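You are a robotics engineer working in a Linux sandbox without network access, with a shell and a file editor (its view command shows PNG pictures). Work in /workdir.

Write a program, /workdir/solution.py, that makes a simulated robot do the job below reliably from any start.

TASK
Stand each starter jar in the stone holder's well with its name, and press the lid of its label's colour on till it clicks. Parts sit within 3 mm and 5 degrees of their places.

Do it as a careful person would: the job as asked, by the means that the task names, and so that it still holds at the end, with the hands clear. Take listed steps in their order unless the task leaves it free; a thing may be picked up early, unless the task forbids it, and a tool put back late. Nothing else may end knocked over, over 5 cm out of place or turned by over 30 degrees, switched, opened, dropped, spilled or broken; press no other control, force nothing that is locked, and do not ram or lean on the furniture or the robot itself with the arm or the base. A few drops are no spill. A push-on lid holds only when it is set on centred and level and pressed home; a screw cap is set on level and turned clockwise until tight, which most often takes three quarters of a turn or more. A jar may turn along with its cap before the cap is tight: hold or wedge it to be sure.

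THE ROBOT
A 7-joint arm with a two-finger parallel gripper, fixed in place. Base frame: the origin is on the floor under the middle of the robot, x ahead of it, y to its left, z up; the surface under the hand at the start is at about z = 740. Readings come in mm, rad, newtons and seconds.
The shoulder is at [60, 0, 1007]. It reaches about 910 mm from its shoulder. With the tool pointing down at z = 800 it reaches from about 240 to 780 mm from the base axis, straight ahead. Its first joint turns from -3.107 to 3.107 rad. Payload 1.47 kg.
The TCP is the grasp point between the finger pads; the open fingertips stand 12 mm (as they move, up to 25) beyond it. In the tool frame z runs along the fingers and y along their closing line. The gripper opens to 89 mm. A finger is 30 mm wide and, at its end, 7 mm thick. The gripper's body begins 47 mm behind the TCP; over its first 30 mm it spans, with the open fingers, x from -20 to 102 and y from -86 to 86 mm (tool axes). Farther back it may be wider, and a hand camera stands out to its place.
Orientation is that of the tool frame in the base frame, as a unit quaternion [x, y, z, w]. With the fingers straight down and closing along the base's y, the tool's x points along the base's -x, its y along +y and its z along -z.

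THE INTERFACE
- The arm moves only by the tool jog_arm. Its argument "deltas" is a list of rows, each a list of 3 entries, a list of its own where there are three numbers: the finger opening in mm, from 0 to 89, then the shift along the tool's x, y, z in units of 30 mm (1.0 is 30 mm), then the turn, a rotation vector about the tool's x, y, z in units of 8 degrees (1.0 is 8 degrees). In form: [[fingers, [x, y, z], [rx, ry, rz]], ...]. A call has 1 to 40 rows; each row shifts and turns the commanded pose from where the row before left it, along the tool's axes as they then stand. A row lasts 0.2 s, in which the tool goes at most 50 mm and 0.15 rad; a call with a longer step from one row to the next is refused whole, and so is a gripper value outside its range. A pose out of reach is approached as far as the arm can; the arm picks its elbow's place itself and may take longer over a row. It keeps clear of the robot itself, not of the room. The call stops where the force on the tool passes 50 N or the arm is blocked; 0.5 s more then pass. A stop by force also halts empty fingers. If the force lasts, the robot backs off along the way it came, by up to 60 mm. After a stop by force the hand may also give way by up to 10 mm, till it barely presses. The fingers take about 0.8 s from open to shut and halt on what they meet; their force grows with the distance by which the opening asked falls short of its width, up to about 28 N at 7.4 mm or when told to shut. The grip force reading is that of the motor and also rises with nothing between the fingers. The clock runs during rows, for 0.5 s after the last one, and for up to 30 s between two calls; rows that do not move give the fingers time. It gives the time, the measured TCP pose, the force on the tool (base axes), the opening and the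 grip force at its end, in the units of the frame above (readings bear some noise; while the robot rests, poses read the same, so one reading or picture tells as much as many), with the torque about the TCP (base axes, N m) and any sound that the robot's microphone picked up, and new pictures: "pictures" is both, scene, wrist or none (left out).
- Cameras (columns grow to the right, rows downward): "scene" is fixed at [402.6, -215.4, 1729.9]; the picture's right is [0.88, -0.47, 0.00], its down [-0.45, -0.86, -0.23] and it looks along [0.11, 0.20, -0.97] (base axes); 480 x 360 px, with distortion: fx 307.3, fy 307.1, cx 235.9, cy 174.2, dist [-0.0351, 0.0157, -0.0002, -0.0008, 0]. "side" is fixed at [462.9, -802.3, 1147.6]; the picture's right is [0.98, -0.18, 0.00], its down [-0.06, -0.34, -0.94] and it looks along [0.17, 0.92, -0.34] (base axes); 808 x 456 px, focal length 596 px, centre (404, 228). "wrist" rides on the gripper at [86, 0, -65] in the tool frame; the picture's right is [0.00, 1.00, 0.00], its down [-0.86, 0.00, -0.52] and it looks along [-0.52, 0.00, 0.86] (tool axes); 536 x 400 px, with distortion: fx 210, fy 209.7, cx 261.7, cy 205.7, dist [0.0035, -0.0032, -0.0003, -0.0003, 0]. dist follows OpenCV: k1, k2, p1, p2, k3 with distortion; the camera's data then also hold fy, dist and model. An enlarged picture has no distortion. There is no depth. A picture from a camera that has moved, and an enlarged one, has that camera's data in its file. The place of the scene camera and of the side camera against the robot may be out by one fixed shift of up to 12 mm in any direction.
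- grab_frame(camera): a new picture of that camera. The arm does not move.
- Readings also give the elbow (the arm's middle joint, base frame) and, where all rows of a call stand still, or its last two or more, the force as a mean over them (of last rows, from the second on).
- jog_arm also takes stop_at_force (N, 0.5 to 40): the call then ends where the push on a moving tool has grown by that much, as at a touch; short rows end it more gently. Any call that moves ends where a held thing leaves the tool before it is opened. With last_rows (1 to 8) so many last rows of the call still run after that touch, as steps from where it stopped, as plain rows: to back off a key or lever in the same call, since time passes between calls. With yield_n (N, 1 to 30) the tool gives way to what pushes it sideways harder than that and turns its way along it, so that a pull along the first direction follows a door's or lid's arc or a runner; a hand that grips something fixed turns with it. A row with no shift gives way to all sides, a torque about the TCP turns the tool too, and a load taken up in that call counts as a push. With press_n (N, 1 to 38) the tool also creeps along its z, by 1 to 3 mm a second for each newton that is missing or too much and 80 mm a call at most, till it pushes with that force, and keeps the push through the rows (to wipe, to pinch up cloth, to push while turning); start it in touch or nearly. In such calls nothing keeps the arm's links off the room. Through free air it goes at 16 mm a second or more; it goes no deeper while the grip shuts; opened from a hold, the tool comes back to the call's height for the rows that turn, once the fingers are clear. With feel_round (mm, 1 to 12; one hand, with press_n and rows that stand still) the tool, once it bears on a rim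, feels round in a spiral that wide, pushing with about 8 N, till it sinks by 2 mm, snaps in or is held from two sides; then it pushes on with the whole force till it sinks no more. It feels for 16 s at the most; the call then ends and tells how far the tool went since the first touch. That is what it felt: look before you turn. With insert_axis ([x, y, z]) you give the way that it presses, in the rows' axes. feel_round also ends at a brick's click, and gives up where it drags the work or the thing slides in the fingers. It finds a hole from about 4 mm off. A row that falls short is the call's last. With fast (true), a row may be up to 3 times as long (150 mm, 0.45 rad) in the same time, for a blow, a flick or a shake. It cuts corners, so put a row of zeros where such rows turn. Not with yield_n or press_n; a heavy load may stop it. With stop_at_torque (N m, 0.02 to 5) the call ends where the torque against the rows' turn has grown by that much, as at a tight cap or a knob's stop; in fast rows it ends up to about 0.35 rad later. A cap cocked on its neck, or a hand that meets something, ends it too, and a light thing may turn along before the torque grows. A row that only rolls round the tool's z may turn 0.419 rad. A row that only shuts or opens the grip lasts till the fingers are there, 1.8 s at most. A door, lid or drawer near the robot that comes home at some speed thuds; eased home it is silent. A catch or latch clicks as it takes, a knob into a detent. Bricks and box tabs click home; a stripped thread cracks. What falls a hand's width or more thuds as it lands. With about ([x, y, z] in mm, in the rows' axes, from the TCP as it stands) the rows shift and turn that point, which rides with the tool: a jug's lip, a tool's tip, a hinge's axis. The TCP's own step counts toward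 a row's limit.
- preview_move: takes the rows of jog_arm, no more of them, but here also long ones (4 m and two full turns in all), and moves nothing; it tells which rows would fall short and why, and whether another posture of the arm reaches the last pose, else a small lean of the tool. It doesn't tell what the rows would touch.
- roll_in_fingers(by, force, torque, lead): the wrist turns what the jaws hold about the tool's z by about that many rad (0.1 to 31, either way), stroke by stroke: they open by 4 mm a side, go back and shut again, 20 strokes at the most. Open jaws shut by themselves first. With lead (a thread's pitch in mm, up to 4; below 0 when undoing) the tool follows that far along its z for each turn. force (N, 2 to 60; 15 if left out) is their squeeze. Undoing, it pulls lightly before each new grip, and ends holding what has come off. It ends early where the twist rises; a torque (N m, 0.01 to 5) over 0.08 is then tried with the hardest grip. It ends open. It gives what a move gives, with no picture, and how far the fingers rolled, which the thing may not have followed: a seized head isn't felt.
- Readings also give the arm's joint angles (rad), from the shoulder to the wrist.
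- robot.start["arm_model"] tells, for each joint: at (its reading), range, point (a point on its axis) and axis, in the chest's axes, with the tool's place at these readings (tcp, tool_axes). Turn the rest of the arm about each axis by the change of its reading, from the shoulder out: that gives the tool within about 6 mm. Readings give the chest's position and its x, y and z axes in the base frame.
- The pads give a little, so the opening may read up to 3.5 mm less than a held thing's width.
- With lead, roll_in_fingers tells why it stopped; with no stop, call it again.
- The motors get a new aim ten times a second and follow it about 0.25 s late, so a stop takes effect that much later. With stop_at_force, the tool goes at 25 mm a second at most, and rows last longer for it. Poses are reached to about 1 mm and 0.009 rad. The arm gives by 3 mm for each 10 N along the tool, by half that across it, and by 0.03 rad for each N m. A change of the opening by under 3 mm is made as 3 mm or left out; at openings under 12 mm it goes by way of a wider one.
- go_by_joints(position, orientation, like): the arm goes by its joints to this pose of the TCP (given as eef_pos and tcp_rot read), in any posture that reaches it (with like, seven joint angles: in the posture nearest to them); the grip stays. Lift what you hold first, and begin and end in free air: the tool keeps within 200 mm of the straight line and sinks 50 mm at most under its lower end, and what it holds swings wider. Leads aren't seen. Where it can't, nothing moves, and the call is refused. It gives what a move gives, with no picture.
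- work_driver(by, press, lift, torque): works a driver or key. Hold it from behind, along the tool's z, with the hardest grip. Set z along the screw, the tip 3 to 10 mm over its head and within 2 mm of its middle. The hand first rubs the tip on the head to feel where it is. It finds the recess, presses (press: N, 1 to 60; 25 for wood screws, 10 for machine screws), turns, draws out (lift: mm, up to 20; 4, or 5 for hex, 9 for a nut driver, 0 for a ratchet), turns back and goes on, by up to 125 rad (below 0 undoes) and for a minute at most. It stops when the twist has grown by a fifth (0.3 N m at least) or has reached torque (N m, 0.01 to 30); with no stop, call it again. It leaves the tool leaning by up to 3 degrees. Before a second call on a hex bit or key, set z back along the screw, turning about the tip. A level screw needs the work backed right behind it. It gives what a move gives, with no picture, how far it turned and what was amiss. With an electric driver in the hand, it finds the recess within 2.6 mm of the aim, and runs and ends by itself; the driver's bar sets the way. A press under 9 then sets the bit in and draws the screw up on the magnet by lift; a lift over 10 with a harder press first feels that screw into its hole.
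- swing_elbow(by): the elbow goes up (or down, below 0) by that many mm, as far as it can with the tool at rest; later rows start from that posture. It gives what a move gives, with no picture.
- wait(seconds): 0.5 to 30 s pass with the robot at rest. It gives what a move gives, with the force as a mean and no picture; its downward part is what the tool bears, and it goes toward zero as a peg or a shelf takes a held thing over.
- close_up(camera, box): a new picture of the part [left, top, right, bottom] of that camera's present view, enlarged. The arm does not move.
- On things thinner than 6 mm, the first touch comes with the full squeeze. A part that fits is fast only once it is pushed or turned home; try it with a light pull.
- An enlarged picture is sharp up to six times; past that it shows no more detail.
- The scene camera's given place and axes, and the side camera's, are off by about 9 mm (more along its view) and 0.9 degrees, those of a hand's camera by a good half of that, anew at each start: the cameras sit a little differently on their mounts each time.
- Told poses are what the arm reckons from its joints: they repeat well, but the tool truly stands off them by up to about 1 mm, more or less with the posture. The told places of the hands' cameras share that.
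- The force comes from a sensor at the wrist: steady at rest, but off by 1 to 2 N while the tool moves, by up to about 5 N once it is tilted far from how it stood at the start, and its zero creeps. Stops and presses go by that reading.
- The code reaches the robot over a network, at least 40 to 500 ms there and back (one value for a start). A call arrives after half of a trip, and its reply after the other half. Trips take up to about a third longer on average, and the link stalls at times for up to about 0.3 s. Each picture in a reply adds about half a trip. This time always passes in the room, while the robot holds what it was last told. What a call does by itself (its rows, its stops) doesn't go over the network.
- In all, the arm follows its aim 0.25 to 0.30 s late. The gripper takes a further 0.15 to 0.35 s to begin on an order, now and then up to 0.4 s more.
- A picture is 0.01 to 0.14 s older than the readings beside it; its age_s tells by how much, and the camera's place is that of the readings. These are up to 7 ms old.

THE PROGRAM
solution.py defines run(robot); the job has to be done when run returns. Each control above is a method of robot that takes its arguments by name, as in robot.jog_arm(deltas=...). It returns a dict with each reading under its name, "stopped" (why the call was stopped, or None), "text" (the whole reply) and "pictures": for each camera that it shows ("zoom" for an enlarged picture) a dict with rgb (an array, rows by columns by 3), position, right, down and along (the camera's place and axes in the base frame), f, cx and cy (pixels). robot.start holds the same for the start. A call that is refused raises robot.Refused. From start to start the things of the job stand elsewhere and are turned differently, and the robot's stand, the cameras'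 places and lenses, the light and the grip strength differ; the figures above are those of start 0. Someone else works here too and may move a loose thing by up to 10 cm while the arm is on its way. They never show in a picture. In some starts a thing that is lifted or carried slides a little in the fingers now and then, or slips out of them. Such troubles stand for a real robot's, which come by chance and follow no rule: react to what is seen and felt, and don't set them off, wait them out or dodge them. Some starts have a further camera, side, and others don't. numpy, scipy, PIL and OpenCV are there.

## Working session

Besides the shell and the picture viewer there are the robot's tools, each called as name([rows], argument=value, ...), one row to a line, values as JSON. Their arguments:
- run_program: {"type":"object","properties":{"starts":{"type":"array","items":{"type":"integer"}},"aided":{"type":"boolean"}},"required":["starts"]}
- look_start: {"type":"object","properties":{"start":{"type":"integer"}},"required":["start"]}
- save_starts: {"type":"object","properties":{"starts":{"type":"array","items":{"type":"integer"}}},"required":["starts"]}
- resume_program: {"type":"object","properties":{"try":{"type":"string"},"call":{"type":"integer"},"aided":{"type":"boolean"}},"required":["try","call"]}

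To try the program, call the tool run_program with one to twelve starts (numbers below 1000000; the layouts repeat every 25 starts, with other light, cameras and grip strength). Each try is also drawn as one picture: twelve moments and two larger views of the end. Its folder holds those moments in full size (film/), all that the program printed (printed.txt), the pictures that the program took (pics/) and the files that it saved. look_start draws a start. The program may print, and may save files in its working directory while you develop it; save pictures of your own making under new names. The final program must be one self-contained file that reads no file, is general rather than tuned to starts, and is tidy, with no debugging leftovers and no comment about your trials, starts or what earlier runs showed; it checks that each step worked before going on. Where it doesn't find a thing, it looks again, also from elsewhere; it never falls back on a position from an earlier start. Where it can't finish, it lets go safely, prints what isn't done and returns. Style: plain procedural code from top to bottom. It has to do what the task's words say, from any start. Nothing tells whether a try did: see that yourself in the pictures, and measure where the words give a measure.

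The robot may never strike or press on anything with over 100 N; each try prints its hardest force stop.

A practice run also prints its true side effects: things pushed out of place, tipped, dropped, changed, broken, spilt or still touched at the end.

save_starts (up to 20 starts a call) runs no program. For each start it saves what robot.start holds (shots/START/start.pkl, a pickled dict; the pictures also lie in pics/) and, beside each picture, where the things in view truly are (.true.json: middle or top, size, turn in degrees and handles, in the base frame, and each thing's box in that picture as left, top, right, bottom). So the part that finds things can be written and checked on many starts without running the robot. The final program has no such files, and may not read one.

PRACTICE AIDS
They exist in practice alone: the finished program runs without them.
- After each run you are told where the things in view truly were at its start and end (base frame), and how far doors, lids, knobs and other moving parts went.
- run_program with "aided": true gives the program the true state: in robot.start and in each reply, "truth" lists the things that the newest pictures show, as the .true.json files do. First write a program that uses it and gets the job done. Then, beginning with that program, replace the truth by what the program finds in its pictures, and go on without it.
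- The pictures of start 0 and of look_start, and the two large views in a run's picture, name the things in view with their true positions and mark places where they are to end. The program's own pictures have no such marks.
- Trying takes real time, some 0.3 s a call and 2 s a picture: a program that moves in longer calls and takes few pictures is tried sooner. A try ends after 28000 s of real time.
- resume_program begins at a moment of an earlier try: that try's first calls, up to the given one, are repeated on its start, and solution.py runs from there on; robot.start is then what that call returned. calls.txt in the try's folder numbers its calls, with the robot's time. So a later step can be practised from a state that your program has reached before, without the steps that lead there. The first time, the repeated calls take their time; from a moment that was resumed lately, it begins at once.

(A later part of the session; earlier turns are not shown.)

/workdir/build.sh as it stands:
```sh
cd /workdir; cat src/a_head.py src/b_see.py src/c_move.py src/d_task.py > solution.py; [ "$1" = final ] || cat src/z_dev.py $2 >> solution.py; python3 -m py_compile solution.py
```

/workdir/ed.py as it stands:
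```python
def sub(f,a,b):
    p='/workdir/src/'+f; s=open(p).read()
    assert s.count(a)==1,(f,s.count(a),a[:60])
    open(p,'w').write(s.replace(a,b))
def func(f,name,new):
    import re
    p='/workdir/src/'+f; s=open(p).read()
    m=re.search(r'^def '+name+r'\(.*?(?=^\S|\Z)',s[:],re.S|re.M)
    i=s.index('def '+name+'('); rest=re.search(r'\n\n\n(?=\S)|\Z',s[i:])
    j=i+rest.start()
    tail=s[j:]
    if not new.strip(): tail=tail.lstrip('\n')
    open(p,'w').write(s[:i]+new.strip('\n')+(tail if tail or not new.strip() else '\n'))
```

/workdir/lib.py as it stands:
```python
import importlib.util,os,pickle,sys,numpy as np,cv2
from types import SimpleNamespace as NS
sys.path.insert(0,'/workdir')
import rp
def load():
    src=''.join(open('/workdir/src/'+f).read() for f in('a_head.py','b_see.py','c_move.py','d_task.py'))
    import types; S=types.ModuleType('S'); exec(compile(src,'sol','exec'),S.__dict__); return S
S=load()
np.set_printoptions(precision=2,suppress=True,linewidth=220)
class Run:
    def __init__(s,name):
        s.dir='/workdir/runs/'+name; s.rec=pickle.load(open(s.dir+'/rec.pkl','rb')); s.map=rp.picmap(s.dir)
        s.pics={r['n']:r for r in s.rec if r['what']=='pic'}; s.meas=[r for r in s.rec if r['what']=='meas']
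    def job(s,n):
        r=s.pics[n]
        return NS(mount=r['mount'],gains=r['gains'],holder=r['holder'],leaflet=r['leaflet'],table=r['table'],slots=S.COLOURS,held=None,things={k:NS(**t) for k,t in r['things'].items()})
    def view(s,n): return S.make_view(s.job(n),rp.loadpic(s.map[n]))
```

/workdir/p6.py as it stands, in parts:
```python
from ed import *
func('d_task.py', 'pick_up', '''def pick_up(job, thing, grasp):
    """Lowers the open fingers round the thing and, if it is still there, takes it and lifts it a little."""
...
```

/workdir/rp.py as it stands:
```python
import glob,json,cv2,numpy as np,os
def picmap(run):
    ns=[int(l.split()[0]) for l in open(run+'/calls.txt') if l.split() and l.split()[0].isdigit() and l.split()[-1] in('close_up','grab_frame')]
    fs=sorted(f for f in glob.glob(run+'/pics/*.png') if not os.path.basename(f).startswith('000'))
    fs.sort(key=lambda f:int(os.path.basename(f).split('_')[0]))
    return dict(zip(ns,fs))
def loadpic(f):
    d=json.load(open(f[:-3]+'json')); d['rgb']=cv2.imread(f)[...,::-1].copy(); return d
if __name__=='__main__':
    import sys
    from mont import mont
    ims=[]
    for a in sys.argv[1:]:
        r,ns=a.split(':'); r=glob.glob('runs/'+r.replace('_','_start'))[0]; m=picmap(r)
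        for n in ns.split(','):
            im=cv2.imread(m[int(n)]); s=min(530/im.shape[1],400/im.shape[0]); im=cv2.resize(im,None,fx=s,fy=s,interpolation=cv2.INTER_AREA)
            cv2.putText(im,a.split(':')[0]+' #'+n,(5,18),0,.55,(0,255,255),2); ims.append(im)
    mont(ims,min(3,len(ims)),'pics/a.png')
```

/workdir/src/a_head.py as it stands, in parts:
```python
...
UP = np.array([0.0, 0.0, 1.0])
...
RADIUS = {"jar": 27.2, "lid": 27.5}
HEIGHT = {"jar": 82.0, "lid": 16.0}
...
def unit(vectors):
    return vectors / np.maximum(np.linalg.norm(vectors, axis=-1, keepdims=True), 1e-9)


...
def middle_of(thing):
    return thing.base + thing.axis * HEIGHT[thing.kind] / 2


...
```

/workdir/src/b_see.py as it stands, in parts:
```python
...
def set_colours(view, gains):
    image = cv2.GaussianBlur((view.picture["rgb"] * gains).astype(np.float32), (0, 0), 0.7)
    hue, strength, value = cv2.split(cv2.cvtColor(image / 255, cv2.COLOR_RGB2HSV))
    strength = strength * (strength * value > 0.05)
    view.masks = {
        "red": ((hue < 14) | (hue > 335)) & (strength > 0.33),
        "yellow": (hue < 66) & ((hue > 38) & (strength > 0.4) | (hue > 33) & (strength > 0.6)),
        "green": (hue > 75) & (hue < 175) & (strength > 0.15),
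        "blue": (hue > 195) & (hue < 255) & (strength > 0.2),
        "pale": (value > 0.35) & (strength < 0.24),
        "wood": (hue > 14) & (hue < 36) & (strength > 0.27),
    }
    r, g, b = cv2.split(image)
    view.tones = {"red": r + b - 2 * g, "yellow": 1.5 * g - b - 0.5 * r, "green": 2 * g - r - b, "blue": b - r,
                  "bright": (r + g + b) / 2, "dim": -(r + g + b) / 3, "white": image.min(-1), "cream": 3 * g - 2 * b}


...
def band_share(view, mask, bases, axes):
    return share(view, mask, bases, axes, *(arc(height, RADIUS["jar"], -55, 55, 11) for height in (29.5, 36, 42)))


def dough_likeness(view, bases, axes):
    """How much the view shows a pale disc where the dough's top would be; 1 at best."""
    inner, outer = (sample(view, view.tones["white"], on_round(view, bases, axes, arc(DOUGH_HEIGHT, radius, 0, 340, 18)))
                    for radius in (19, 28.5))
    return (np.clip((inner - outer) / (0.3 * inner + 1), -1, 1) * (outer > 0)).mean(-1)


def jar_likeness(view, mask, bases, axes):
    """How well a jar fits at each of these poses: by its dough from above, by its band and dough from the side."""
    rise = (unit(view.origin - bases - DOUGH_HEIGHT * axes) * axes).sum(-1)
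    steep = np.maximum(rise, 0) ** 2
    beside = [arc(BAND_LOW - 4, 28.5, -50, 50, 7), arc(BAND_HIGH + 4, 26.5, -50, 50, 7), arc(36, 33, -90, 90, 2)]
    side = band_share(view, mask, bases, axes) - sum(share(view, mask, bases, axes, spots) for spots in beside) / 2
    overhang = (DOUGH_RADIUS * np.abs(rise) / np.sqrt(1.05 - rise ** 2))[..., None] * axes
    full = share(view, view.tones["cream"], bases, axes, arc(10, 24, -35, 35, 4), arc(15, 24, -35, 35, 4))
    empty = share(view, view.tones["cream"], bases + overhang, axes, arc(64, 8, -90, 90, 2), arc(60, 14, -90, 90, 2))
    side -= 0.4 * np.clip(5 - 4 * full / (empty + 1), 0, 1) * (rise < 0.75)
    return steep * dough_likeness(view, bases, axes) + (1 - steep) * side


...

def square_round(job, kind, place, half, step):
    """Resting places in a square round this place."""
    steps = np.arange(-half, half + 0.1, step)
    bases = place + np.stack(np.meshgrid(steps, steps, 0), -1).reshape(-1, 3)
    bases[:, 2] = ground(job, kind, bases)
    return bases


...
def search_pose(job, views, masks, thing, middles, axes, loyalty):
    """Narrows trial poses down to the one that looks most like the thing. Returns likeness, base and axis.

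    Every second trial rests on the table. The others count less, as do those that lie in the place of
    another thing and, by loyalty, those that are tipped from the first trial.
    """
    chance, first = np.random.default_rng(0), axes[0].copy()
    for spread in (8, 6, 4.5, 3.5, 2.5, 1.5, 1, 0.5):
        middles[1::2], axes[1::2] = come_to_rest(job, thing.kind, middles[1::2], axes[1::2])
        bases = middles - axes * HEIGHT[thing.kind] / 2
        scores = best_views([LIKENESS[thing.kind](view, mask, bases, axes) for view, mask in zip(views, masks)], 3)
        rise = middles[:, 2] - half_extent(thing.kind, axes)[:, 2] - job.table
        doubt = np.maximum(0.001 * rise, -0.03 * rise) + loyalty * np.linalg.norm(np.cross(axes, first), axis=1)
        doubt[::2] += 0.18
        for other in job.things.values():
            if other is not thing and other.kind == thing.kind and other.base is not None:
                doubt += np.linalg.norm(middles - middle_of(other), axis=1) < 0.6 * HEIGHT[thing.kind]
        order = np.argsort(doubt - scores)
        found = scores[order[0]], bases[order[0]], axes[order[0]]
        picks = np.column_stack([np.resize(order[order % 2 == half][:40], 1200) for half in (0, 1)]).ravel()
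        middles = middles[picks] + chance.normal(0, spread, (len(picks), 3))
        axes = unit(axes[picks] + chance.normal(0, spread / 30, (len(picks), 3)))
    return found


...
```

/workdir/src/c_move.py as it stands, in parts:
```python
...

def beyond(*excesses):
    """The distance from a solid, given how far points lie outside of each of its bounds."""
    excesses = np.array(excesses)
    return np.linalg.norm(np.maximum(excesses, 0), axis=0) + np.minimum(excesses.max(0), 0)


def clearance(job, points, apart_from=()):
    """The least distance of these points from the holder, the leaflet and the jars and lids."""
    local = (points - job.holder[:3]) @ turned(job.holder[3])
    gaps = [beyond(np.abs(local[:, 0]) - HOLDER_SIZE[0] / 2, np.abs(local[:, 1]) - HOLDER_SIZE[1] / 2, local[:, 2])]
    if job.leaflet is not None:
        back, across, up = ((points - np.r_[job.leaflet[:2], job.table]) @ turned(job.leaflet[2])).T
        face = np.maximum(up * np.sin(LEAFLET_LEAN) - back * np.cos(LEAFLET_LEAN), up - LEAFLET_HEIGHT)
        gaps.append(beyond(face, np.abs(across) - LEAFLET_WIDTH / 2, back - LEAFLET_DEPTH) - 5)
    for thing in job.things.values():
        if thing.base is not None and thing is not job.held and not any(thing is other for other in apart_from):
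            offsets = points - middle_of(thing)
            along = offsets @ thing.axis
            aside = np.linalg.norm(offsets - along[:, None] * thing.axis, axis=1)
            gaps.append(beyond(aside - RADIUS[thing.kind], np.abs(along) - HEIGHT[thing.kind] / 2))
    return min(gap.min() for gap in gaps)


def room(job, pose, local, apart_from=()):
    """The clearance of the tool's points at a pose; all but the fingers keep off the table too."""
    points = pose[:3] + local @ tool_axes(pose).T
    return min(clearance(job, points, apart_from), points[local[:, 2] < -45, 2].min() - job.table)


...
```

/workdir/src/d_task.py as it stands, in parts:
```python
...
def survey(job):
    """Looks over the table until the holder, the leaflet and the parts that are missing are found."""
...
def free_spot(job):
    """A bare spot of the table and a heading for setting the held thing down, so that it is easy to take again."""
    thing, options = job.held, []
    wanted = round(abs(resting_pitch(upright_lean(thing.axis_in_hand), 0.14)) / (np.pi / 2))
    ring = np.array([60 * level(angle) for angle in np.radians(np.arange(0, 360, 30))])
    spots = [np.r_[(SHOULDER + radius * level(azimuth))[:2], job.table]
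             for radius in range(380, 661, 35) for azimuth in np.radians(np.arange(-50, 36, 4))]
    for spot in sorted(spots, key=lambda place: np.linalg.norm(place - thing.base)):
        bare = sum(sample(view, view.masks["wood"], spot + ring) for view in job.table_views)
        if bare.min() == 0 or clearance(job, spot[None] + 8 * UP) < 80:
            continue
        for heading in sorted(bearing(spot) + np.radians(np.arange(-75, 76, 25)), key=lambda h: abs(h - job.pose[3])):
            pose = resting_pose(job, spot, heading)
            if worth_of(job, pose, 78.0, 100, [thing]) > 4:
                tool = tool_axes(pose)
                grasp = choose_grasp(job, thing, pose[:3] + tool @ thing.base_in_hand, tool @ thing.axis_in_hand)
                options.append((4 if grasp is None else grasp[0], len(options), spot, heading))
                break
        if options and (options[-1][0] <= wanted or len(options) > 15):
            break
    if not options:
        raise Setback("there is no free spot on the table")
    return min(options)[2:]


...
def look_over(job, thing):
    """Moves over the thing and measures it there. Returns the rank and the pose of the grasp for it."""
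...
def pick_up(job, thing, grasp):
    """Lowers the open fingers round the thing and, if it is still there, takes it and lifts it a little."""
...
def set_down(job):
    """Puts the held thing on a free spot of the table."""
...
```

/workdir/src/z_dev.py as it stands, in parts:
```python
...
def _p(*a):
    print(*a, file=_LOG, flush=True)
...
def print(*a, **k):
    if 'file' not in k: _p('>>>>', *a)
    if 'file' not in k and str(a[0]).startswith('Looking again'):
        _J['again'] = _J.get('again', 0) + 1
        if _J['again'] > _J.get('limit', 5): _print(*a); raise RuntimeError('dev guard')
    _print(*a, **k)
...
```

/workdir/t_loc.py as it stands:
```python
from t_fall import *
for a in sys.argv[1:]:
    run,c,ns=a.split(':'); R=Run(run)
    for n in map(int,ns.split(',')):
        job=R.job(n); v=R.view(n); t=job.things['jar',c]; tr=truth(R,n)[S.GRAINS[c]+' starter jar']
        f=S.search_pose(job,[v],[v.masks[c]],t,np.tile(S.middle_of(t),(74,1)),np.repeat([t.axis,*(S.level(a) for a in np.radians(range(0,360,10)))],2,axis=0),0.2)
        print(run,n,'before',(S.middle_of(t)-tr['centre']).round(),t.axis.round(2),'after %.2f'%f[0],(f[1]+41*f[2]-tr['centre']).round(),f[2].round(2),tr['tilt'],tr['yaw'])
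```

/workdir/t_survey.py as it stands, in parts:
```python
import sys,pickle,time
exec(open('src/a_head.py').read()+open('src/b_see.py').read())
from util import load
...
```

```bash
cd /workdir && cat > x_lay.py <<'E'
# dev test: lay the rye jar on its side with the program's own moves and forget it
_J['limit'] = 8
_finish = finish
def finish(job, thing):
    global measure_resting, locate
    if not _J.get('done'):
        _J['done'] = True
        survey(job)
        jar = job.things['jar', 'red']
        look_over(job, jar)
        keep = measure_resting, locate
        measure_resting = locate = lambda *a: 1
        jar.base, jar.axis = jar.base + 100 * UP, -UP
        try:
            rank, grasp = look_over(job, jar); pick_up(job, jar, grasp)
            jar.base_in_hand = jar.base_in_hand + 18 * jar.axis_in_hand
            set_down(job)
        except Setback as e: _p('>>>> TEST', e)
        measure_resting, locate = keep
        if job.held is None: jar.base, jar.setbacks = None, 1
        job.in_doubt = True
        _p('>>>> TEST set up')
        for t in job.things.values():
            if t is not jar: t.given_up = True
    _finish(job, thing)
E
sh build.sh dev x_lay.py
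```

```text
(no output)
```

run_program(starts=[6,8,11,16], aided=true)

```text
start 6: the program ran to its end; ended at 215 s after 98 calls; force stops 0; side effects: none; picture: runs/020_start6/film.png
truly, at the start (base frame, mm): jar holder middle [680.0, -50.0, 756.0], turned -90.0 degrees; rye starter jar middle [510.0, -253.0, 781.0], turned -128.0 degrees; wheat starter jar middle [559.0, -152.0, 781.0], turned -177.0 degrees; spelt starter jar middle [617.0, 171.0, 781.0], turned 20.0 degrees; barley starter jar middle [861.0, 154.0, 781.0], turned -57.0 degrees; red lid middle [528.0, 17.0, 748.0], turned 178.0 degrees; yellow lid middle [554.0, 252.0, 748.0], turned 178.0 degrees; green lid middle [659.0, -283.0, 748.0], turned 122.0 degrees; blue lid middle [405.0, 79.0, 748.0], turned 136.0 degrees
truly, at the end (base frame, mm): jar holder middle [680.0, -50.0, 756.0], turned -90.0 degrees; rye starter jar middle [692.0, 74.0, 793.0], turned 158.0 degrees; wheat starter jar middle [559.0, -152.0, 781.0], turned -177.0 degrees; spelt starter jar middle [617.0, 171.0, 781.0], turned 20.0 degrees; barley starter jar middle [861.0, 154.0, 781.0], turned -57.0 degrees; red lid middle [528.0, 17.0, 748.0], turned 178.0 degrees; yellow lid middle [554.0, 252.0, 748.0], turned 178.0 degrees; green lid middle [659.0, -283.0, 748.0], turned 122.0 degrees; blue lid middle [405.0, 79.0, 748.0], turned 136.0 degrees
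Looking again: the pictures of the rye jar do not agree.
Not in place: red lid, yellow lid, green lid, blue lid, wheat jar, spelt jar, barley jar.

start 8: the program ran to its end; ended at 480 s after 214 calls; force stops 0; side effects: none; picture: runs/020_start8/film.png
truly, at the start (base frame, mm): jar holder middle [702.0, -29.0, 756.0], turned -104.0 degrees; rye starter jar middle [516.0, -281.0, 781.0], turned 6.0 degrees; wheat starter jar middle [460.0, -51.0, 781.0], turned 165.0 degrees; spelt starter jar middle [545.0, 35.0, 781.0], turned -149.0 degrees; barley starter jar middle [750.0, 263.0, 781.0], turned -101.0 degrees; red lid middle [535.0, 124.0, 748.0], turned -179.0 degrees; yellow lid middle [604.0, 207.0, 748.0], turned 107.0 degrees; green lid middle [766.0, -296.0, 748.0], turned -67.0 degrees; blue lid middle [674.0, -279.0, 748.0], turned -52.0 degrees
truly, at the end (base frame, mm): jar holder middle [702.0, -29.0, 756.0], turned -104.0 degrees; rye starter jar middle [742.0, 88.0, 793.0], turned -151.0 degrees; wheat starter jar middle [460.0, -51.0, 781.0], turned 165.0 degrees; spelt starter jar middle [545.0, 35.0, 781.0], turned -149.0 degrees; barley starter jar middle [750.0, 263.0, 781.0], turned -101.0 degrees; red lid middle [535.0, 124.0, 748.0], turned -179.0 degrees; yellow lid middle [604.0, 207.0, 748.0], turned 107.0 degrees; green lid middle [766.0, -296.0, 748.0], turned -67.0 degrees; blue lid middle [674.0, -279.0, 748.0], turned -52.0 degrees
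Looking again: the pictures of the rye jar do not agree.
Looking again: the pictures of the rye jar do not agree.
Looking again: the pictures of the rye jar do not agree.
Looking again: the pictures of the rye jar do not agree.
Looking again: the pictures of the rye jar do not agree.
Looking again: the pictures of the rye jar do not agree.
Looking again: the rye jar can't be made out in the fingers.
Not in place: red lid, yellow lid, green lid, blue lid, wheat jar, spelt jar, barley jar.

start 11: the program crashed; ended at 478 s after 220 calls; force stops 0; side effects: none; picture: runs/020_start11/film.png
truly, at the start (base frame, mm): jar holder middle [702.0, -45.0, 756.0], turned -94.0 degrees; rye starter jar middle [432.0, -171.0, 781.0], turned -11.0 degrees; wheat starter jar middle [586.0, -415.0, 781.0], turned -108.0 degrees; spelt starter jar middle [503.0, -89.0, 781.0], turned -158.0 degrees; barley starter jar middle [546.0, 189.0, 781.0], turned -54.0 degrees; red lid middle [561.0, 43.0, 748.0], turned -58.0 degrees; yellow lid middle [727.0, 191.0, 748.0], turned -14.0 degrees; green lid middle [759.0, -286.0, 748.0], turned -179.0 degrees; blue lid middle [561.0, -183.0, 748.0], turned 80.0 degrees
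truly, at the end (base frame, mm): jar holder middle [702.0, -45.0, 756.0], turned -94.0 degrees; rye starter jar middle [518.0, 313.0, 767.0], turned -81.0 degrees; wheat starter jar middle [586.0, -415.0, 781.0], turned -108.0 degrees; spelt starter jar middle [574.0, -108.0, 781.0], turned -163.0 degrees; barley starter jar middle [546.0, 189.0, 781.0], turned -54.0 degrees; red lid middle [561.0, 43.0, 748.0], turned -58.0 degrees; yellow lid middle [727.0, 191.0, 748.0], turned -14.0 degrees; green lid middle [759.0, -286.0, 748.0], turned -179.0 degrees; blue lid middle [561.0, -183.0, 748.0], turned 80.0 degrees
Looking again: the pictures of the rye jar do not agree.
Looking again: the fingers did not close on the rye jar.
Looking again: the rye jar can't be made out in the fingers.
Looking again: the rye jar is not where it was.
Looking again: the rye jar is not where it was.
Looking again: the pictures of the rye jar do not agree.
Looking again: the pictures of the rye jar do not agree.
Looking again: the pictures of the rye jar do not agree.
Looking again: the pictures of the rye jar do not agree.
Traceback (most recent call last):
  File "solution.py", line 1392, in finish
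    advance(job, thing)
    ~~~~~~~^^^^^^^^^^^^
  File "solution.py", line 1367, in advance
    rank, grasp = look_over(job, thing)
                  ~~~~~~~~~^^^^^^^^^^^^
  File "solution.py", line 1201, in look_over
    raise Setback(f"the pictures of the {title(thing)} do not agree")
<run_path>.Setback: the pictures of the rye jar do not agree

During handling of the above exception, another exception occurred:

Traceback (most recent call last):
  File "solution.py", line 1532, in run
    try: _run(_J['r'])
         ~~~~^^^^^^^^^
  File "solution.py", line 1437, in run
    finish(job, thing)
    ~~~~~~^^^^^^^^^^^^
  File "solution.py", line 1561, in finish
    _finish(job, thing)
    ~~~~~~~^^^^^^^^^^^^
  File "solution.py", line 1394, in finish
    print(f"Looking again: {trouble}.")
    ~~~~~^^^^^^^^^^^^^^^^^^^^^^^^^^^^^^
  File "solution.py", line 1527, in print
    if _J['again'] > _J.get('limit', 5): _print(*a); raise RuntimeError('dev guard')
                                                     ^^^^^^^^^^^^^^^^^^^^^^^^^^^^^^^
RuntimeError: dev guard

start 16: the program ran to its end; ended at 499 s after 237 calls; force stops 0; side effects: none; picture: runs/020_start16/film.png
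truly, at the start (base frame, mm): jar holder middle [723.0, -89.0, 756.0], turned 100.0 degrees; rye starter jar middle [487.0, -270.0, 781.0], turned 59.0 degrees; wheat starter jar middle [578.0, -229.0, 781.0], turned -120.0 degrees; spelt starter jar middle [622.0, 164.0, 781.0], turned 82.0 degrees; barley starter jar middle [676.0, 260.0, 781.0], turned 58.0 degrees; red lid middle [419.0, -39.0, 748.0], turned -83.0 degrees; yellow lid middle [572.0, 61.0, 748.0], turned 19.0 degrees; green lid middle [710.0, -381.0, 748.0], turned 114.0 degrees; blue lid middle [461.0, -141.0, 748.0], turned 34.0 degrees
truly, at the end (base frame, mm): jar holder middle [723.0, -89.0, 756.0], turned 100.0 degrees; rye starter jar middle [733.0, -213.0, 793.0], turned 89.0 degrees; wheat starter jar middle [578.0, -229.0, 781.0], turned -120.0 degrees; spelt starter jar middle [622.0, 164.0, 781.0], turned 82.0 degrees; barley starter jar middle [676.0, 260.0, 781.0], turned 58.0 degrees; red lid middle [419.0, -39.0, 748.0], turned -83.0 degrees; yellow lid middle [572.0, 61.0, 748.0], turned 19.0 degrees; green lid middle [710.0, -381.0, 748.0], turned 114.0 degrees; blue lid middle [461.0, -141.0, 748.0], turned 34.0 degrees
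Looking again: the pictures of the rye jar do not agree.
Looking again: the pictures of the rye jar do not agree.
Looking again: the pictures of the rye jar do not agree.
Looking again: the fingers did not close on the rye jar.
Looking again: the fingers did not close on the rye jar.
Looking again: the rye jar is not where it was.
Looking again: the pictures of the rye jar do not agree.
Looking again: the fingers did not close on the rye jar.
Not in place: red lid, yellow lid, green lid, blue lid, wheat jar, spelt jar, barley jar.
```

```bash
cd /workdir && for s in 8 11; do echo == $s; n=$(grep -n "TEST set up" runs/020_start$s/dev.txt | head -1| cut -d: -f1); sed -n "$n,\$p" runs/020_start$s/dev.txt | grep "choose_grasp\|spot_fallen\|TRUTH\|>>>>\|meas \|free_spot" | cut -c1-160 | head -24; done
```

```text
== 8
>>>> TEST set up
   spot_fallen rye jar 0.63 [ 538.3 -229.3  766.4] [-42.8 -38.    0. ] err[-0.3  0.4 -0.6] tt90 (2.4s)
   choose_grasp rye jar rank1 [ 493.5 -269.2  768.2 -138.4  -30. ] 78.0 
   choose_grasp rye jar rank1 [ 490.  -273.2  792.6 -138.9   -5. ] 78.0 
   choose_grasp rye jar rank1 [ 493.9 -273.3  768.2 -138.2  -30. ] 78.0 
   choose_grasp rye jar rank1 [ 491.5 -272.8  793.2 -138.1   -5. ] 78.0 
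>>>> Looking again: the pictures of the rye jar do not agree.
   spot_fallen rye jar 0.66 [ 537.8 -226.7  766.4] [-37.6 -43.3   0. ] err[ 2.9 -0.6 -0.6] tt90 (2.8s)
   choose_grasp rye jar rank1 [ 493.1 -272.5  768.2 -133.6  -30. ] 78.0 
   choose_grasp rye jar rank1 [ 494.8 -272.8  791.3 -135.7   -5. ] 78.0 
   choose_grasp rye jar rank1 [ 493.  -271.8  768.2 -138.   -30. ] 78.0 
   choose_grasp rye jar rank0 [ 492.4 -272.9  793.1   45.    60. ] 78.0 
>>>> Looking again: the pictures of the rye jar do not agree.
   spot_fallen rye jar 0.63 [ 538.5 -229.9  766.4] [-39.  -41.9  -0. ] err[ 2.6 -2.9 -0.6] tt90 (2.3s)
   choose_grasp rye jar rank1 [ 492.9 -272.1  768.2 -136.9  -30. ] 78.0 
   choose_grasp rye jar rank0 [ 493.4 -272.3  793.    43.9   60. ] 78.0 
   choose_grasp rye jar rank1 [ 493.7 -272.9  768.2 -136.2  -30. ] 78.0 
   choose_grasp rye jar rank0 [ 492.6 -273.9  792.3   47.7   60. ] 78.0 
>>>> Looking again: the pictures of the rye jar do not agree.
   spot_fallen rye jar 0.63 [ 537.9 -228.8  766.4] [-43.7 -37.1   0. ] err[-1.3  1.7 -0.6] tt90 (2.4s)
   choose_grasp rye jar rank1 [ 495.  -273.1  768.2 -133.4  -30. ] 78.0 
   choose_grasp rye jar rank0 [ 492.2 -274.7  794.2   41.    60. ] 78.0 
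   choose_grasp rye jar rank1 [ 494.  -273.   768.2 -135.6  -30. ] 78.0 
   choose_grasp rye jar rank0 [ 492.  -274.   793.7   42.4   60. ] 78.0 
== 11
>>>> TEST set up
   spot_fallen rye jar 0.73 [ 479.2 -195.4  766.1] [-38.6 -42.4   0. ] err[ 2.6 -1.7 -0.9] tt90 (2.4s)
   choose_grasp rye jar rank1 [ 438.8 -239.7  767.9 -132.3  -30. ] 78.0 
   choose_grasp rye jar rank1 [ 433.6 -246.2  795.1 -129.7  -10. ] 78.0 
   choose_grasp rye jar rank1 [ 433.9 -238.7  767.9 -132.6  -30. ] 78.0 
   choose_grasp rye jar rank1 [ 434.4 -243.7  794.  -128.3   -5. ] 78.0 
>>>> Looking again: the pictures of the rye jar do not agree.
   spot_fallen rye jar 0.70 [ 478.4 -194.9  766.1] [-38.1 -42.8   0. ] err[ 2.1 -1.5 -0.9] tt90 (2.5s)
   choose_grasp rye jar rank0 [ 421.  -258.9  796.9 -129.3  -35. ] 78.0 
   choose_grasp rye jar rank0 [ 432.9 -248.8  800.4 -129.2  -35. ] 78.0 
   !! #70 TRUTH rye starter jar [449.0, -224.0, 767.0] -> [453.0, -225.0, 767.0] tilt 92
>>>> Looking again: the fingers did not close on the rye jar.
   spot_fallen rye jar 0.68 [ 480.4 -193.4  766.1] [-35.6 -44.9  -0. ] err[ 0.9 -0.5 -0.9] tt90 (2.4s)
   choose_grasp rye jar rank0 [ 431.2 -251.3  801.8 -130.4  -30. ] 78.0 
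   choose_grasp rye jar rank0 [ 437.6 -245.8  799.9 -128.4  -35. ] 78.0 
   #96 meas rye jar False [16  0  0] base[723.4  76.  786.6] hand[-21.6   0.5  56.3] ax[ 0.1  0.5 57.3] d50.58 err[-8.5 -1.7 15.5] tt43
   #96 meas rye jar False [20] base[687.3  71.6 776.3] hand[-59.4   0.5  53.9] ax[24.1  3.3 51.9] d50.58 err[-27.5  -4.    1.4] tt43
>>>> Looking again: the rye jar can't be made out in the fingers.
   choose_grasp rye jar rank0 [621.7 274.  798.9  26.    0. ] 78.0 
   free_spot (array([621.7, 274. , 738.9]), np.float64(0.017453292519943264)) 
   #98 meas rye jar False [11  0  0] base[620.7 273.8 788.4] hand[-21.    0.   55.3] ax[-0.2 -0.2 57.3] d50.58 err[-8.4 -0.3 16.4] tt43
   #98 meas rye jar False [18] base[592.4 273.  805.8] hand[-41.9   0.   29.4] ax[28.5  0.5 49.7] d50.58 err[-16.3  -0.6  28.4] tt43
   .. #100 TRUTH rye starter jar [630.0, 274.0, 786.0] -> [663.0, 274.0, 767.0] tilt 90
   spot_fallen rye jar 0.41 [621.3 267.8 766.1] [57.  -5.5  0. ] err[ -0.9 -10.2  -0.9] tt90 (2.1s)
```

```bash
cd /workdir && n=$(grep -n "TEST set up" runs/020_start8/dev.txt | head -1| cut -d: -f1); sed -n "$n,\$p" runs/020_start8/dev.txt | grep -A12 "spot_fallen" | grep "^#" | head -3 | cut -c1-60; cat > t_loc2.py <<'E'
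from t_fall import *
R=Run('020_start8'); c='red'
ns=[n for n in sorted(R.pics) if R.pics[n]['things']['jar',c]['base'] is not None and abs(R.pics[n]['things']['jar',c]['axis'][2])<.01 and 'dist' not in rp.loadpic(R.map[n])]
for n in ns[:3]:
    job=R.job(n); v=R.view(n); t=job.things['jar',c]; m=v.masks[c]
    f=S.search_pose(job,[v],[m],t,np.tile(S.middle_of(t),(2,1)),np.tile(t.axis,(2,1)),0.2)
    for b,a in((t.base,t.axis),f[1:]):
        print(n,a.round(2),'like %.2f dough %.2f band %.2f rise %.2f'%(S.jar_likeness(v,m,b,a),S.dough_likeness(v,b,a),S.band_share(v,m,b,a),S.unit(v.origin-b-52*a)@a))
print(ns[:3]); os.system('python3 rp.py 020_8:'+','.join(map(str,ns[:3])))
E
python3 t_loc2.py
```

```text
#44 t96.1 jog21 p[492.8, -269.9, 848.8] F[-0.5, 0.3, 0.9] w7
#46 t99.5 jog10 p[490.8, -273.2, 873.6] F[-0.3, 0.2, -0.1] w
#48 t102.9 jog10 p[493.2, -272.7, 847.0] F[-0.5, 0.2, 0.8] w
45 [-0.75 -0.66  0.  ] like 0.42 dough 0.32 band 0.64 rise 0.76
45 [-0.67 -0.59  0.45] like 0.92 dough 0.93 band 0.00 rise 0.99
49 [-0.75 -0.67  0.  ] like 0.37 dough 0.18 band 0.64 rise 0.77
49 [-0.66 -0.58  0.48] like 0.94 dough 0.95 band 0.00 rise 1.00
65 [-0.69 -0.72  0.  ] like 0.40 dough 0.25 band 0.61 rise 0.77
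65 [-0.62 -0.6   0.5 ] like 0.90 dough 0.90 band 0.00 rise 1.00
[45, 49, 65]
```

View /workdir/pics/a.png

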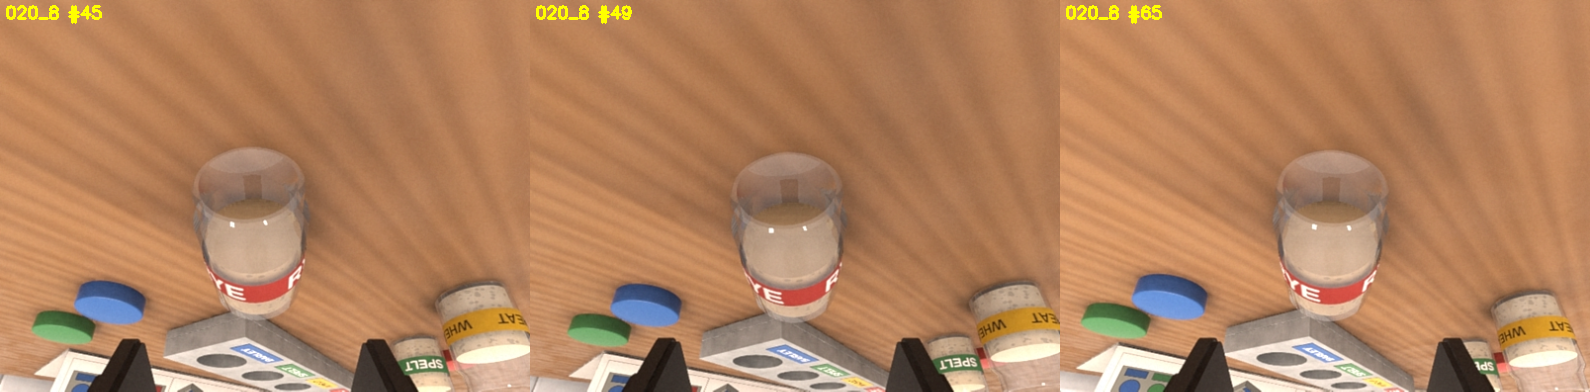

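```bash
cd /workdir && grep -n "clearance(" src/*.py && cat > /tmp/e.py <<'E'
from ed import *
import re
sub('b_see.py','    return steep * dough_likeness(view, bases, axes) + (1 - steep) * side','    return side + steep * np.maximum(dough_likeness(view, bases, axes) - side, 0)')
s=open('src/c_move.py').read()
i,j=s.index('def beyond('),s.index('def room(')
part=s[i:j]; open('src/c_move.py','w').write(s[:i]+s[j:])
part=part.replace('"""The least distance of these points from','"""How far each point is from').replace('return min(gap.min() for gap in gaps)','return np.min(gaps, axis=0)')
sub('b_see.py','def square_round(',part+'def square_round(')
sub('c_move.py','min(clearance(job, points, apart_from), ','min(clearance(job, points, apart_from).min(), ')
sub('d_task.py','clearance(job, spot[None] + 8 * UP) < 80','clearance(job, spot[None] + 8 * UP)[0] < 80')
sub('b_see.py','''        doubt = np.maximum(0.001 * rise, -0.03 * rise) + loyalty * np.linalg.norm(np.cross(axes, first), axis=1)
        doubt[::2] += 0.18
        for other in job.things.values():
            if other is not thing and other.kind == thing.kind and other.base is not None:
                doubt += np.linalg.norm(middles - middle_of(other), axis=1) < 0.6 * HEIGHT[thing.kind]
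''','''        gaps = clearance(job, middles, [thing])
        doubt = np.maximum(0.001 * rise, -0.03 * rise) + loyalty * np.linalg.norm(np.cross(axes, first), axis=1)
        doubt += gaps < -10
        doubt[::2] += np.where(gaps[::2] < RADIUS[thing.kind] + 10, 0.15, 1.0)
''')
sub('b_see.py','''    Every second trial rests on the table. The others count less, as do those that lie in the place of
    another thing and, by loyalty, those that are tipped from the first trial.
''','''    Every second trial rests on the table; the others need something to lean on. By loyalty, trials
    count less the more they are tipped from the first.
''')
E
PYTHONPATH=. python3 /tmp/e.py; python3 t_loc2.py; python3 t_fall.py 017_start0 017_start7 016_start0 016_start10 018_start7 018_start17 019_start6 020_start11 020_start16 2>&1 | sed 's/array//g' | cut -c5-; sed -n 1,40p t_survey.py
```

```text
src/c_move.py:33:def clearance(job, points, apart_from=()):
src/c_move.py:53:    return min(clearance(job, points, apart_from), points[local[:, 2] < -45, 2].min() - job.table)
src/d_task.py:264:        if bare.min() == 0 or clearance(job, spot[None] + 8 * UP) < 80:
45 [-0.75 -0.66  0.  ] like 0.56 dough 0.32 band 0.64 rise 0.76
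45 [-0.71 -0.7  -0.  ] like 0.76 dough 0.25 band 0.76 rise 0.75
49 [-0.75 -0.67  0.  ] like 0.64 dough 0.18 band 0.64 rise 0.77
49 [-0.74 -0.67 -0.  ] like 0.73 dough 0.14 band 0.73 rise 0.77
65 [-0.69 -0.72  0.  ] like 0.61 dough 0.25 band 0.61 rise 0.77
65 [-0.69 -0.73  0.  ] like 0.76 dough 0.36 band 0.76 rise 0.77
[45, 49, 65]
start0 50 wheat jar [579.0, -213.0, 767.0] 90 | up 0.7 [-22.  -2.  13.] | fallen 1.00 (([-0.,  1., -1.]), 90, ([-1. , -0.2, -0. ])) 3.5s
start0 134 wheat jar [553.0, -315.0, 767.0] 90 | up 0.62 [-21.   1.  13.] | fallen 1.00 (([ 1., -2., -1.]), 90, ([-0.9, -0.3, -0. ])) 3.6s
start0 270 barley jar [616.0, -27.0, 787.0] 20 | up 0.76 [ 1. -1. -7.] | fallen 0.83 (([ 1.,  2., -7.]), 0, ([-0., -0.,  1.])) 3.7s
start7 61 spelt jar [285.0, 291.0, 767.0] 90 | up None None | fallen 0.48 (([-1., -0., -2.]), 90, ([0.6, 0.8, 0. ])) 3.4s
start7 312 barley jar [747.0, 182.0, 781.0] 0 | up 0.58 [-1. -1. -2.] | fallen 0.58 (([-0., -2., -2.]), 0, ([-0., -0.,  1.])) 3.3s
start0 136 barley jar [740.0, -70.0, 799.0] 48 | up 0.3 [ 0. -1. 13.] | fallen 0.95 (([-0.,  0., -1.]), 48, ([ 0.6, -0.4,  0.7])) 3.9s
start0 300 red lid [539.0, 183.0, 748.0] 180 | up 1.0 [-1.  1. -1.] | fallen 1.00 (([-1., -0., -1.]), 0, ([-0., -0.,  1.])) 1.6s
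start10 161 spelt jar [680.0, -74.0, 813.0] 0 | up 0.62 [ 2.  2. -2.] | fallen 0.71 (([ 4.,  2., -5.]), 17, ([-0.3, -0.1,  1. ])) 3.3s
start10 222 red lid [668.0, 10.0, 780.0] 180 | up 0.95 [ 0.  3. -2.] | fallen 0.94 (([-3.,  0.,  1.]), 31, ([-0.4, -0.3,  0.9])) 1.4s
start10 289 yellow lid [798.0, 8.0, 748.0] 0 | up 0.73 [ 3.  1. -2.] | fallen 0.56 (([ 4.,  0., -2.]), 0, ([-0.,  0.,  1.])) 1.5s
start7 58 wheat jar [644.0, -383.0, 781.0] 0 | up 0.46 [ 1. -3. -2.] | fallen 0.49 (([ 3., -1., -2.]), 0, ([ 0., -0.,  1.])) 3.4s
start7 100 spelt jar [420.0, -10.0, 767.0] 90 | up 0.48 [15. 18. 12.] | fallen 0.81 (([-0.,  1., -2.]), 90, ([-0.5, -0.9,  0. ])) 3.5s
start17 93 spelt jar [272.0, -160.0, 767.0] 90 | up None None | fallen 0.37 (([ 20., -18.,  13.]), 0, ([0., 0., 1.])) 3.4s
start17 333 barley jar [575.0, 64.0, 781.0] 0 | up 0.84 [-1. -2. -1.] | fallen 0.86 (([-1., -1., -1.]), 0, ([-0., -0.,  1.])) 3.7s
start6 46 wheat jar [587.0, -121.0, 781.0] 0 | up 0.92 [ 0.  0. -1.] | fallen 0.92 (([ 1.,  0., -1.]), 0, ([-0.,  0.,  1.])) 3.9s
start6 86 spelt jar [709.0, -98.0, 798.0] 55 | up 0.39 [ 9. -4. 14.] | fallen 0.87 (([ 1.,  0., -6.]), 57, ([ 0.8, -0.3,  0.5])) 3.4s
start11 34 rye jar [449.0, -224.0, 767.0] 90 | up None None | fallen 0.72 (([ 2., -2., -1.]), 90, ([-0.7, -0.7, -0. ])) 3.6s
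start11 119 rye jar [663.0, 274.0, 767.0] 90 | up 0.32 [-11.  -5.  13.] | fallen 0.36 (([-12.,  -4.,  13.]), 0, ([0., 0., 1.])) 3.4s
start16 33 rye jar [441.0, -299.0, 767.0] 90 | up None None | fallen 0.76 (([-1.,  1.,  0.]), 90, ([ 0.4,  0.9, -0. ])) 3.6s
start16 151 rye jar [450.0, -292.0, 767.0] 90 | up None None | fallen 0.77 (([-0.,  0.,  0.]), 90, ([0., 1., 0.])) 3.7s
import sys,pickle,time
exec(open('src/a_head.py').read()+open('src/b_see.py').read())
from util import load
from mont import mont
np.set_printoptions(precision=1,suppress=True,linewidth=170)
ims=[]
for run in sys.argv[1:]:
    s=int(run.split('start')[1].strip('/')); T=load(s%25)[1]
    pics,tr=pickle.load(open(run+'/survey.pkl','rb'))
    t=time.time()
    job=SimpleNamespace(mount=np.zeros(6))
    views=[make_view(p,job.mount) for p in pics]
    job.holder,job.slots=spot_holder(views,772.)
    h0=job.holder.copy()
    q=calibrate(job,views)
    job.leaflet=spot_leaflet(job,views)
    lt=[x for x in tr if x['name']=='leaflet']
    print(s,h0,job.holder[:3]-T['jar holder']['centre']-[0,0,16],round(q,2),job.mount*[1,1,1,1e3,1e3,1e3],job.leaflet*[1,1,57.3],[(x['centre'][:2]-75*level(np.radians(x['yaw']+90))[:2],x['yaw']+90) for x in lt])
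    job.things={(k,c):SimpleNamespace(kind=k,colour=c,base=None,axis=UP) for k in('lid','jar') for c in COLOURS}
    o=''
    for th in job.things.values():
        sc,th.base=spot_upright(job,views,th)
        n=th.colour+' lid' if th.kind=='lid' else GRAINS[th.colour]+' starter jar'
        o+=f' {th.kind[0]}{th.colour[0]} {sc:.2f}/{np.linalg.norm(th.base[:2]-T[n]["centre"][:2]):.0f}'
    print('   ',o,round(time.time()-t,1))
    for v in views:
        im=v.picture['rgb'][...,::-1].copy()
        cv2.polylines(im,[project(v,leaflet_corners(job)).astype(np.int32)],True,(255,0,255),1)
        for c,col in zip(COLOURS,[(0,0,255),(0,255,255),(0,255,0),(255,0,0)]): im[v.masks[c]]=col
        ims.append(im)
mont(ims[:10],4,'pics/a.png',(480,360))
```

```bash
cd /workdir && cat > /tmp/e.py <<'E'
from ed import *
sub('b_see.py','"white": image.min(-1), "cream": 3 * g - 2 * b}','"white": image.min(-1),\n                  "cream": np.minimum(b, 1.8 * g - 1.2 * b)}')
E
PYTHONPATH=. python3 /tmp/e.py; python3 t_loc2.py; python3 t_fall.py 017_start0 017_start7 016_start0 018_start7 018_start17 019_start6 020_start11 020_start16 2>&1 | sed 's/array//g' | cut -c5- | grep -v "0\] 0 |\|lid"; python3 t_loc.py 017_start6:yellow:56 017_start0:yellow:60 017_start7:green:71 018_start17:green:119; sh build.sh dev x_lay.py
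```

```text
45 [-0.75 -0.66  0.  ] like 0.56 dough 0.32 band 0.64 rise 0.76
45 [-0.71 -0.7  -0.  ] like 0.76 dough 0.23 band 0.76 rise 0.75
49 [-0.75 -0.67  0.  ] like 0.64 dough 0.18 band 0.64 rise 0.77
49 [-0.74 -0.67 -0.  ] like 0.73 dough 0.14 band 0.73 rise 0.77
65 [-0.69 -0.72  0.  ] like 0.61 dough 0.25 band 0.61 rise 0.77
65 [-0.69 -0.73  0.  ] like 0.76 dough 0.36 band 0.76 rise 0.77
[45, 49, 65]
start0 50 wheat jar [579.0, -213.0, 767.0] 90 | up 0.7 [-22.  -2.  13.] | fallen 1.00 (([ 1., -2., -1.]), 90, ([-1. , -0.2,  0. ])) 3.5s
start0 134 wheat jar [553.0, -315.0, 767.0] 90 | up 0.62 [-21.   1.  13.] | fallen 1.00 (([ 0., -1., -1.]), 90, ([-1. , -0.3, -0. ])) 3.8s
start0 270 barley jar [616.0, -27.0, 787.0] 20 | up 0.76 [ 1. -1. -7.] | fallen 0.83 (([ 1.,  2., -7.]), 0, ([-0., -0.,  1.])) 2.9s
start7 61 spelt jar [285.0, 291.0, 767.0] 90 | up None None | fallen 0.49 (([ 0., -2., -2.]), 90, ([0.6, 0.8, 0. ])) 3.1s
start0 136 barley jar [740.0, -70.0, 799.0] 48 | up 0.31 [ 0. -1. 13.] | fallen 0.95 (([-0.,  0.,  0.]), 47, ([ 0.6, -0.4,  0.7])) 3.4s
start7 100 spelt jar [420.0, -10.0, 767.0] 90 | up 0.48 [15. 18. 12.] | fallen 0.81 (([-0., -0., -2.]), 90, ([-0.5, -0.9,  0. ])) 3.5s
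start17 93 spelt jar [272.0, -160.0, 767.0] 90 | up None None | fallen 0.37 (([ 20., -18.,  13.]), 0, ([ 0., -0.,  1.])) 3.3s
start6 86 spelt jar [709.0, -98.0, 798.0] 55 | up 0.39 [ 9. -4. 14.] | fallen 0.87 (([ 1., -2., -4.]), 51, ([ 0.7, -0.3,  0.6])) 3.1s
start11 34 rye jar [449.0, -224.0, 767.0] 90 | up None None | fallen 0.72 (([ 2., -2., -1.]), 90, ([-0.7, -0.7, -0. ])) 3.4s
start11 119 rye jar [663.0, 274.0, 767.0] 90 | up 0.32 [-11.  -5.  13.] | fallen 0.36 (([-12.,  -4.,  13.]), 0, ([0., 0., 1.])) 3.2s
start16 33 rye jar [441.0, -299.0, 767.0] 90 | up None None | fallen 0.75 (([-1., -1.,  0.]), 90, ([0.3, 0.9, 0. ])) 3.1s
start16 151 rye jar [450.0, -292.0, 767.0] 90 | up None None | fallen 0.77 (([ 2., -0.,  0.]), 90, ([-0.1,  1. ,  0. ])) 3.0s
017_start6 56 before [1. 2. 4.] [-0.99  0.1  -0.08] after 1.00 [ 1. -1. -1.] [-0.99  0.1   0.  ] 90 -95.0
017_start0 60 before [ 0. -0.  5.] [-0.98 -0.16 -0.1 ] after 1.00 [ 8.  2. -1.] [0.99 0.16 0.  ] 90 97.0
017_start7 71 before [ -4. -19.  11.] [-0.4  -0.84  0.36] after 0.88 [ 0. -2. -2.] [0.51 0.86 0.  ] 90 -35.0
018_start17 119 before [ 21. -24.  21.] [0.56 0.09 0.82] after 0.46 [ 25. -16.  13.] [-0. -0.  1.] 90 24.0
```

run_program(starts=[8,11,16], aided=true)

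```text
start 8: the program crashed; ended at 566 s after 345 calls; force stops 0; side effects: none; picture: runs/021_start8/film.png
truly, at the start (base frame, mm): jar holder middle [702.0, -29.0, 756.0], turned -104.0 degrees; rye starter jar middle [516.0, -281.0, 781.0], turned 6.0 degrees; wheat starter jar middle [460.0, -51.0, 781.0], turned 165.0 degrees; spelt starter jar middle [545.0, 35.0, 781.0], turned -149.0 degrees; barley starter jar middle [750.0, 263.0, 781.0], turned -101.0 degrees; red lid middle [535.0, 124.0, 748.0], turned -179.0 degrees; yellow lid middle [604.0, 207.0, 748.0], turned 107.0 degrees; green lid middle [766.0, -296.0, 748.0], turned -67.0 degrees; blue lid middle [674.0, -279.0, 748.0], turned -52.0 degrees
truly, at the end (base frame, mm): jar holder middle [702.0, -29.0, 756.0], turned -104.0 degrees; rye starter jar middle [633.0, 330.0, 781.0], turned -169.0 degrees; wheat starter jar middle [460.0, -51.0, 781.0], turned 165.0 degrees; spelt starter jar middle [545.0, 35.0, 781.0], turned -149.0 degrees; barley starter jar middle [750.0, 263.0, 781.0], turned -101.0 degrees; red lid middle [535.0, 124.0, 748.0], turned -179.0 degrees; yellow lid middle [604.0, 207.0, 748.0], turned 107.0 degrees; green lid middle [766.0, -296.0, 748.0], turned -67.0 degrees; blue lid middle [674.0, -279.0, 748.0], turned -52.0 degrees
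Looking again: the rye jar does not go onto its seat.
Looking again: the fingers did not get round the rye jar.
Looking again: the rye jar is not where it was.
Looking again: the rye jar is not where it was.
Looking again: the fingers did not get round the rye jar.
Looking again: the rye jar is not where it was.
Looking again: the rye jar is not where it was.
Looking again: the rye jar does not go onto its seat.
Looking again: the rye jar is not where it was.
Traceback (most recent call last):
  File "solution.py", line 1392, in finish
    advance(job, thing)
    ~~~~~~~^^^^^^^^^^^^
  File "solution.py", line 1367, in advance
    rank, grasp = look_over(job, thing)
                  ~~~~~~~~~^^^^^^^^^^^^
  File "solution.py", line 1198, in look_over
    raise Setback(f"the {title(thing)} is not where it was")
<run_path>.Setback: the rye jar is not where it was

During handling of the above exception, another exception occurred:

Traceback (most recent call last):
  File "solution.py", line 1532, in run
    try: _run(_J['r'])
         ~~~~^^^^^^^^^
  File "solution.py", line 1437, in run
    finish(job, thing)
    ~~~~~~^^^^^^^^^^^^
  File "solution.py", line 1561, in finish
    _finish(job, thing)
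    ~~~~~~~^^^^^^^^^^^^
  File "solution.py", line 1394, in finish
    print(f"Looking again: {trouble}.")
    ~~~~~^^^^^^^^^^^^^^^^^^^^^^^^^^^^^^
  File "solution.py", line 1527, in print
    if _J['again'] > _J.get('limit', 5): _print(*a); raise RuntimeError('dev guard')
                                                     ^^^^^^^^^^^^^^^^^^^^^^^^^^^^^^^
RuntimeError: dev guard

start 11: the program ran to its end; ended at 181 s after 76 calls; force stops 0; side effects: none; picture: runs/021_start11/film.png
truly, at the start (base frame, mm): jar holder middle [702.0, -45.0, 756.0], turned -94.0 degrees; rye starter jar middle [432.0, -171.0, 781.0], turned -11.0 degrees; wheat starter jar middle [586.0, -415.0, 781.0], turned -108.0 degrees; spelt starter jar middle [503.0, -89.0, 781.0], turned -158.0 degrees; barley starter jar middle [546.0, 189.0, 781.0], turned -54.0 degrees; red lid middle [561.0, 43.0, 748.0], turned -58.0 degrees; yellow lid middle [727.0, 191.0, 748.0], turned -14.0 degrees; green lid middle [759.0, -286.0, 748.0], turned -179.0 degrees; blue lid middle [561.0, -183.0, 748.0], turned 80.0 degrees
truly, at the end (base frame, mm): jar holder middle [702.0, -45.0, 756.0], turned -94.0 degrees; rye starter jar middle [722.0, 76.0, 793.0], turned -75.0 degrees; wheat starter jar middle [586.0, -415.0, 781.0], turned -108.0 degrees; spelt starter jar middle [503.0, -89.0, 781.0], turned -158.0 degrees; barley starter jar middle [546.0, 189.0, 781.0], turned -54.0 degrees; red lid middle [561.0, 43.0, 748.0], turned -58.0 degrees; yellow lid middle [727.0, 191.0, 748.0], turned -14.0 degrees; green lid middle [759.0, -286.0, 748.0], turned -179.0 degrees; blue lid middle [561.0, -183.0, 748.0], turned 80.0 degrees
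Not in place: red lid, yellow lid, green lid, blue lid, wheat jar, spelt jar, barley jar.

start 16: the program ran to its end; ended at 160 s after 74 calls; force stops 0; side effects: none; picture: runs/021_start16/film.png
truly, at the start (base frame, mm): jar holder middle [723.0, -89.0, 756.0], turned 100.0 degrees; rye starter jar middle [487.0, -270.0, 781.0], turned 59.0 degrees; wheat starter jar middle [578.0, -229.0, 781.0], turned -120.0 degrees; spelt starter jar middle [622.0, 164.0, 781.0], turned 82.0 degrees; barley starter jar middle [676.0, 260.0, 781.0], turned 58.0 degrees; red lid middle [419.0, -39.0, 748.0], turned -83.0 degrees; yellow lid middle [572.0, 61.0, 748.0], turned 19.0 degrees; green lid middle [710.0, -381.0, 748.0], turned 114.0 degrees; blue lid middle [461.0, -141.0, 748.0], turned 34.0 degrees
truly, at the end (base frame, mm): jar holder middle [723.0, -89.0, 756.0], turned 100.0 degrees; rye starter jar middle [733.0, -213.0, 793.0], turned 30.0 degrees; wheat starter jar middle [578.0, -229.0, 781.0], turned -120.0 degrees; spelt starter jar middle [622.0, 164.0, 781.0], turned 82.0 degrees; barley starter jar middle [676.0, 260.0, 781.0], turned 58.0 degrees; red lid middle [419.0, -39.0, 748.0], turned -83.0 degrees; yellow lid middle [572.0, 61.0, 748.0], turned 19.0 degrees; green lid middle [710.0, -381.0, 748.0], turned 114.0 degrees; blue lid middle [461.0, -141.0, 748.0], turned 34.0 degrees
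Not in place: red lid, yellow lid, green lid, blue lid, wheat jar, spelt jar, barley jar.
```

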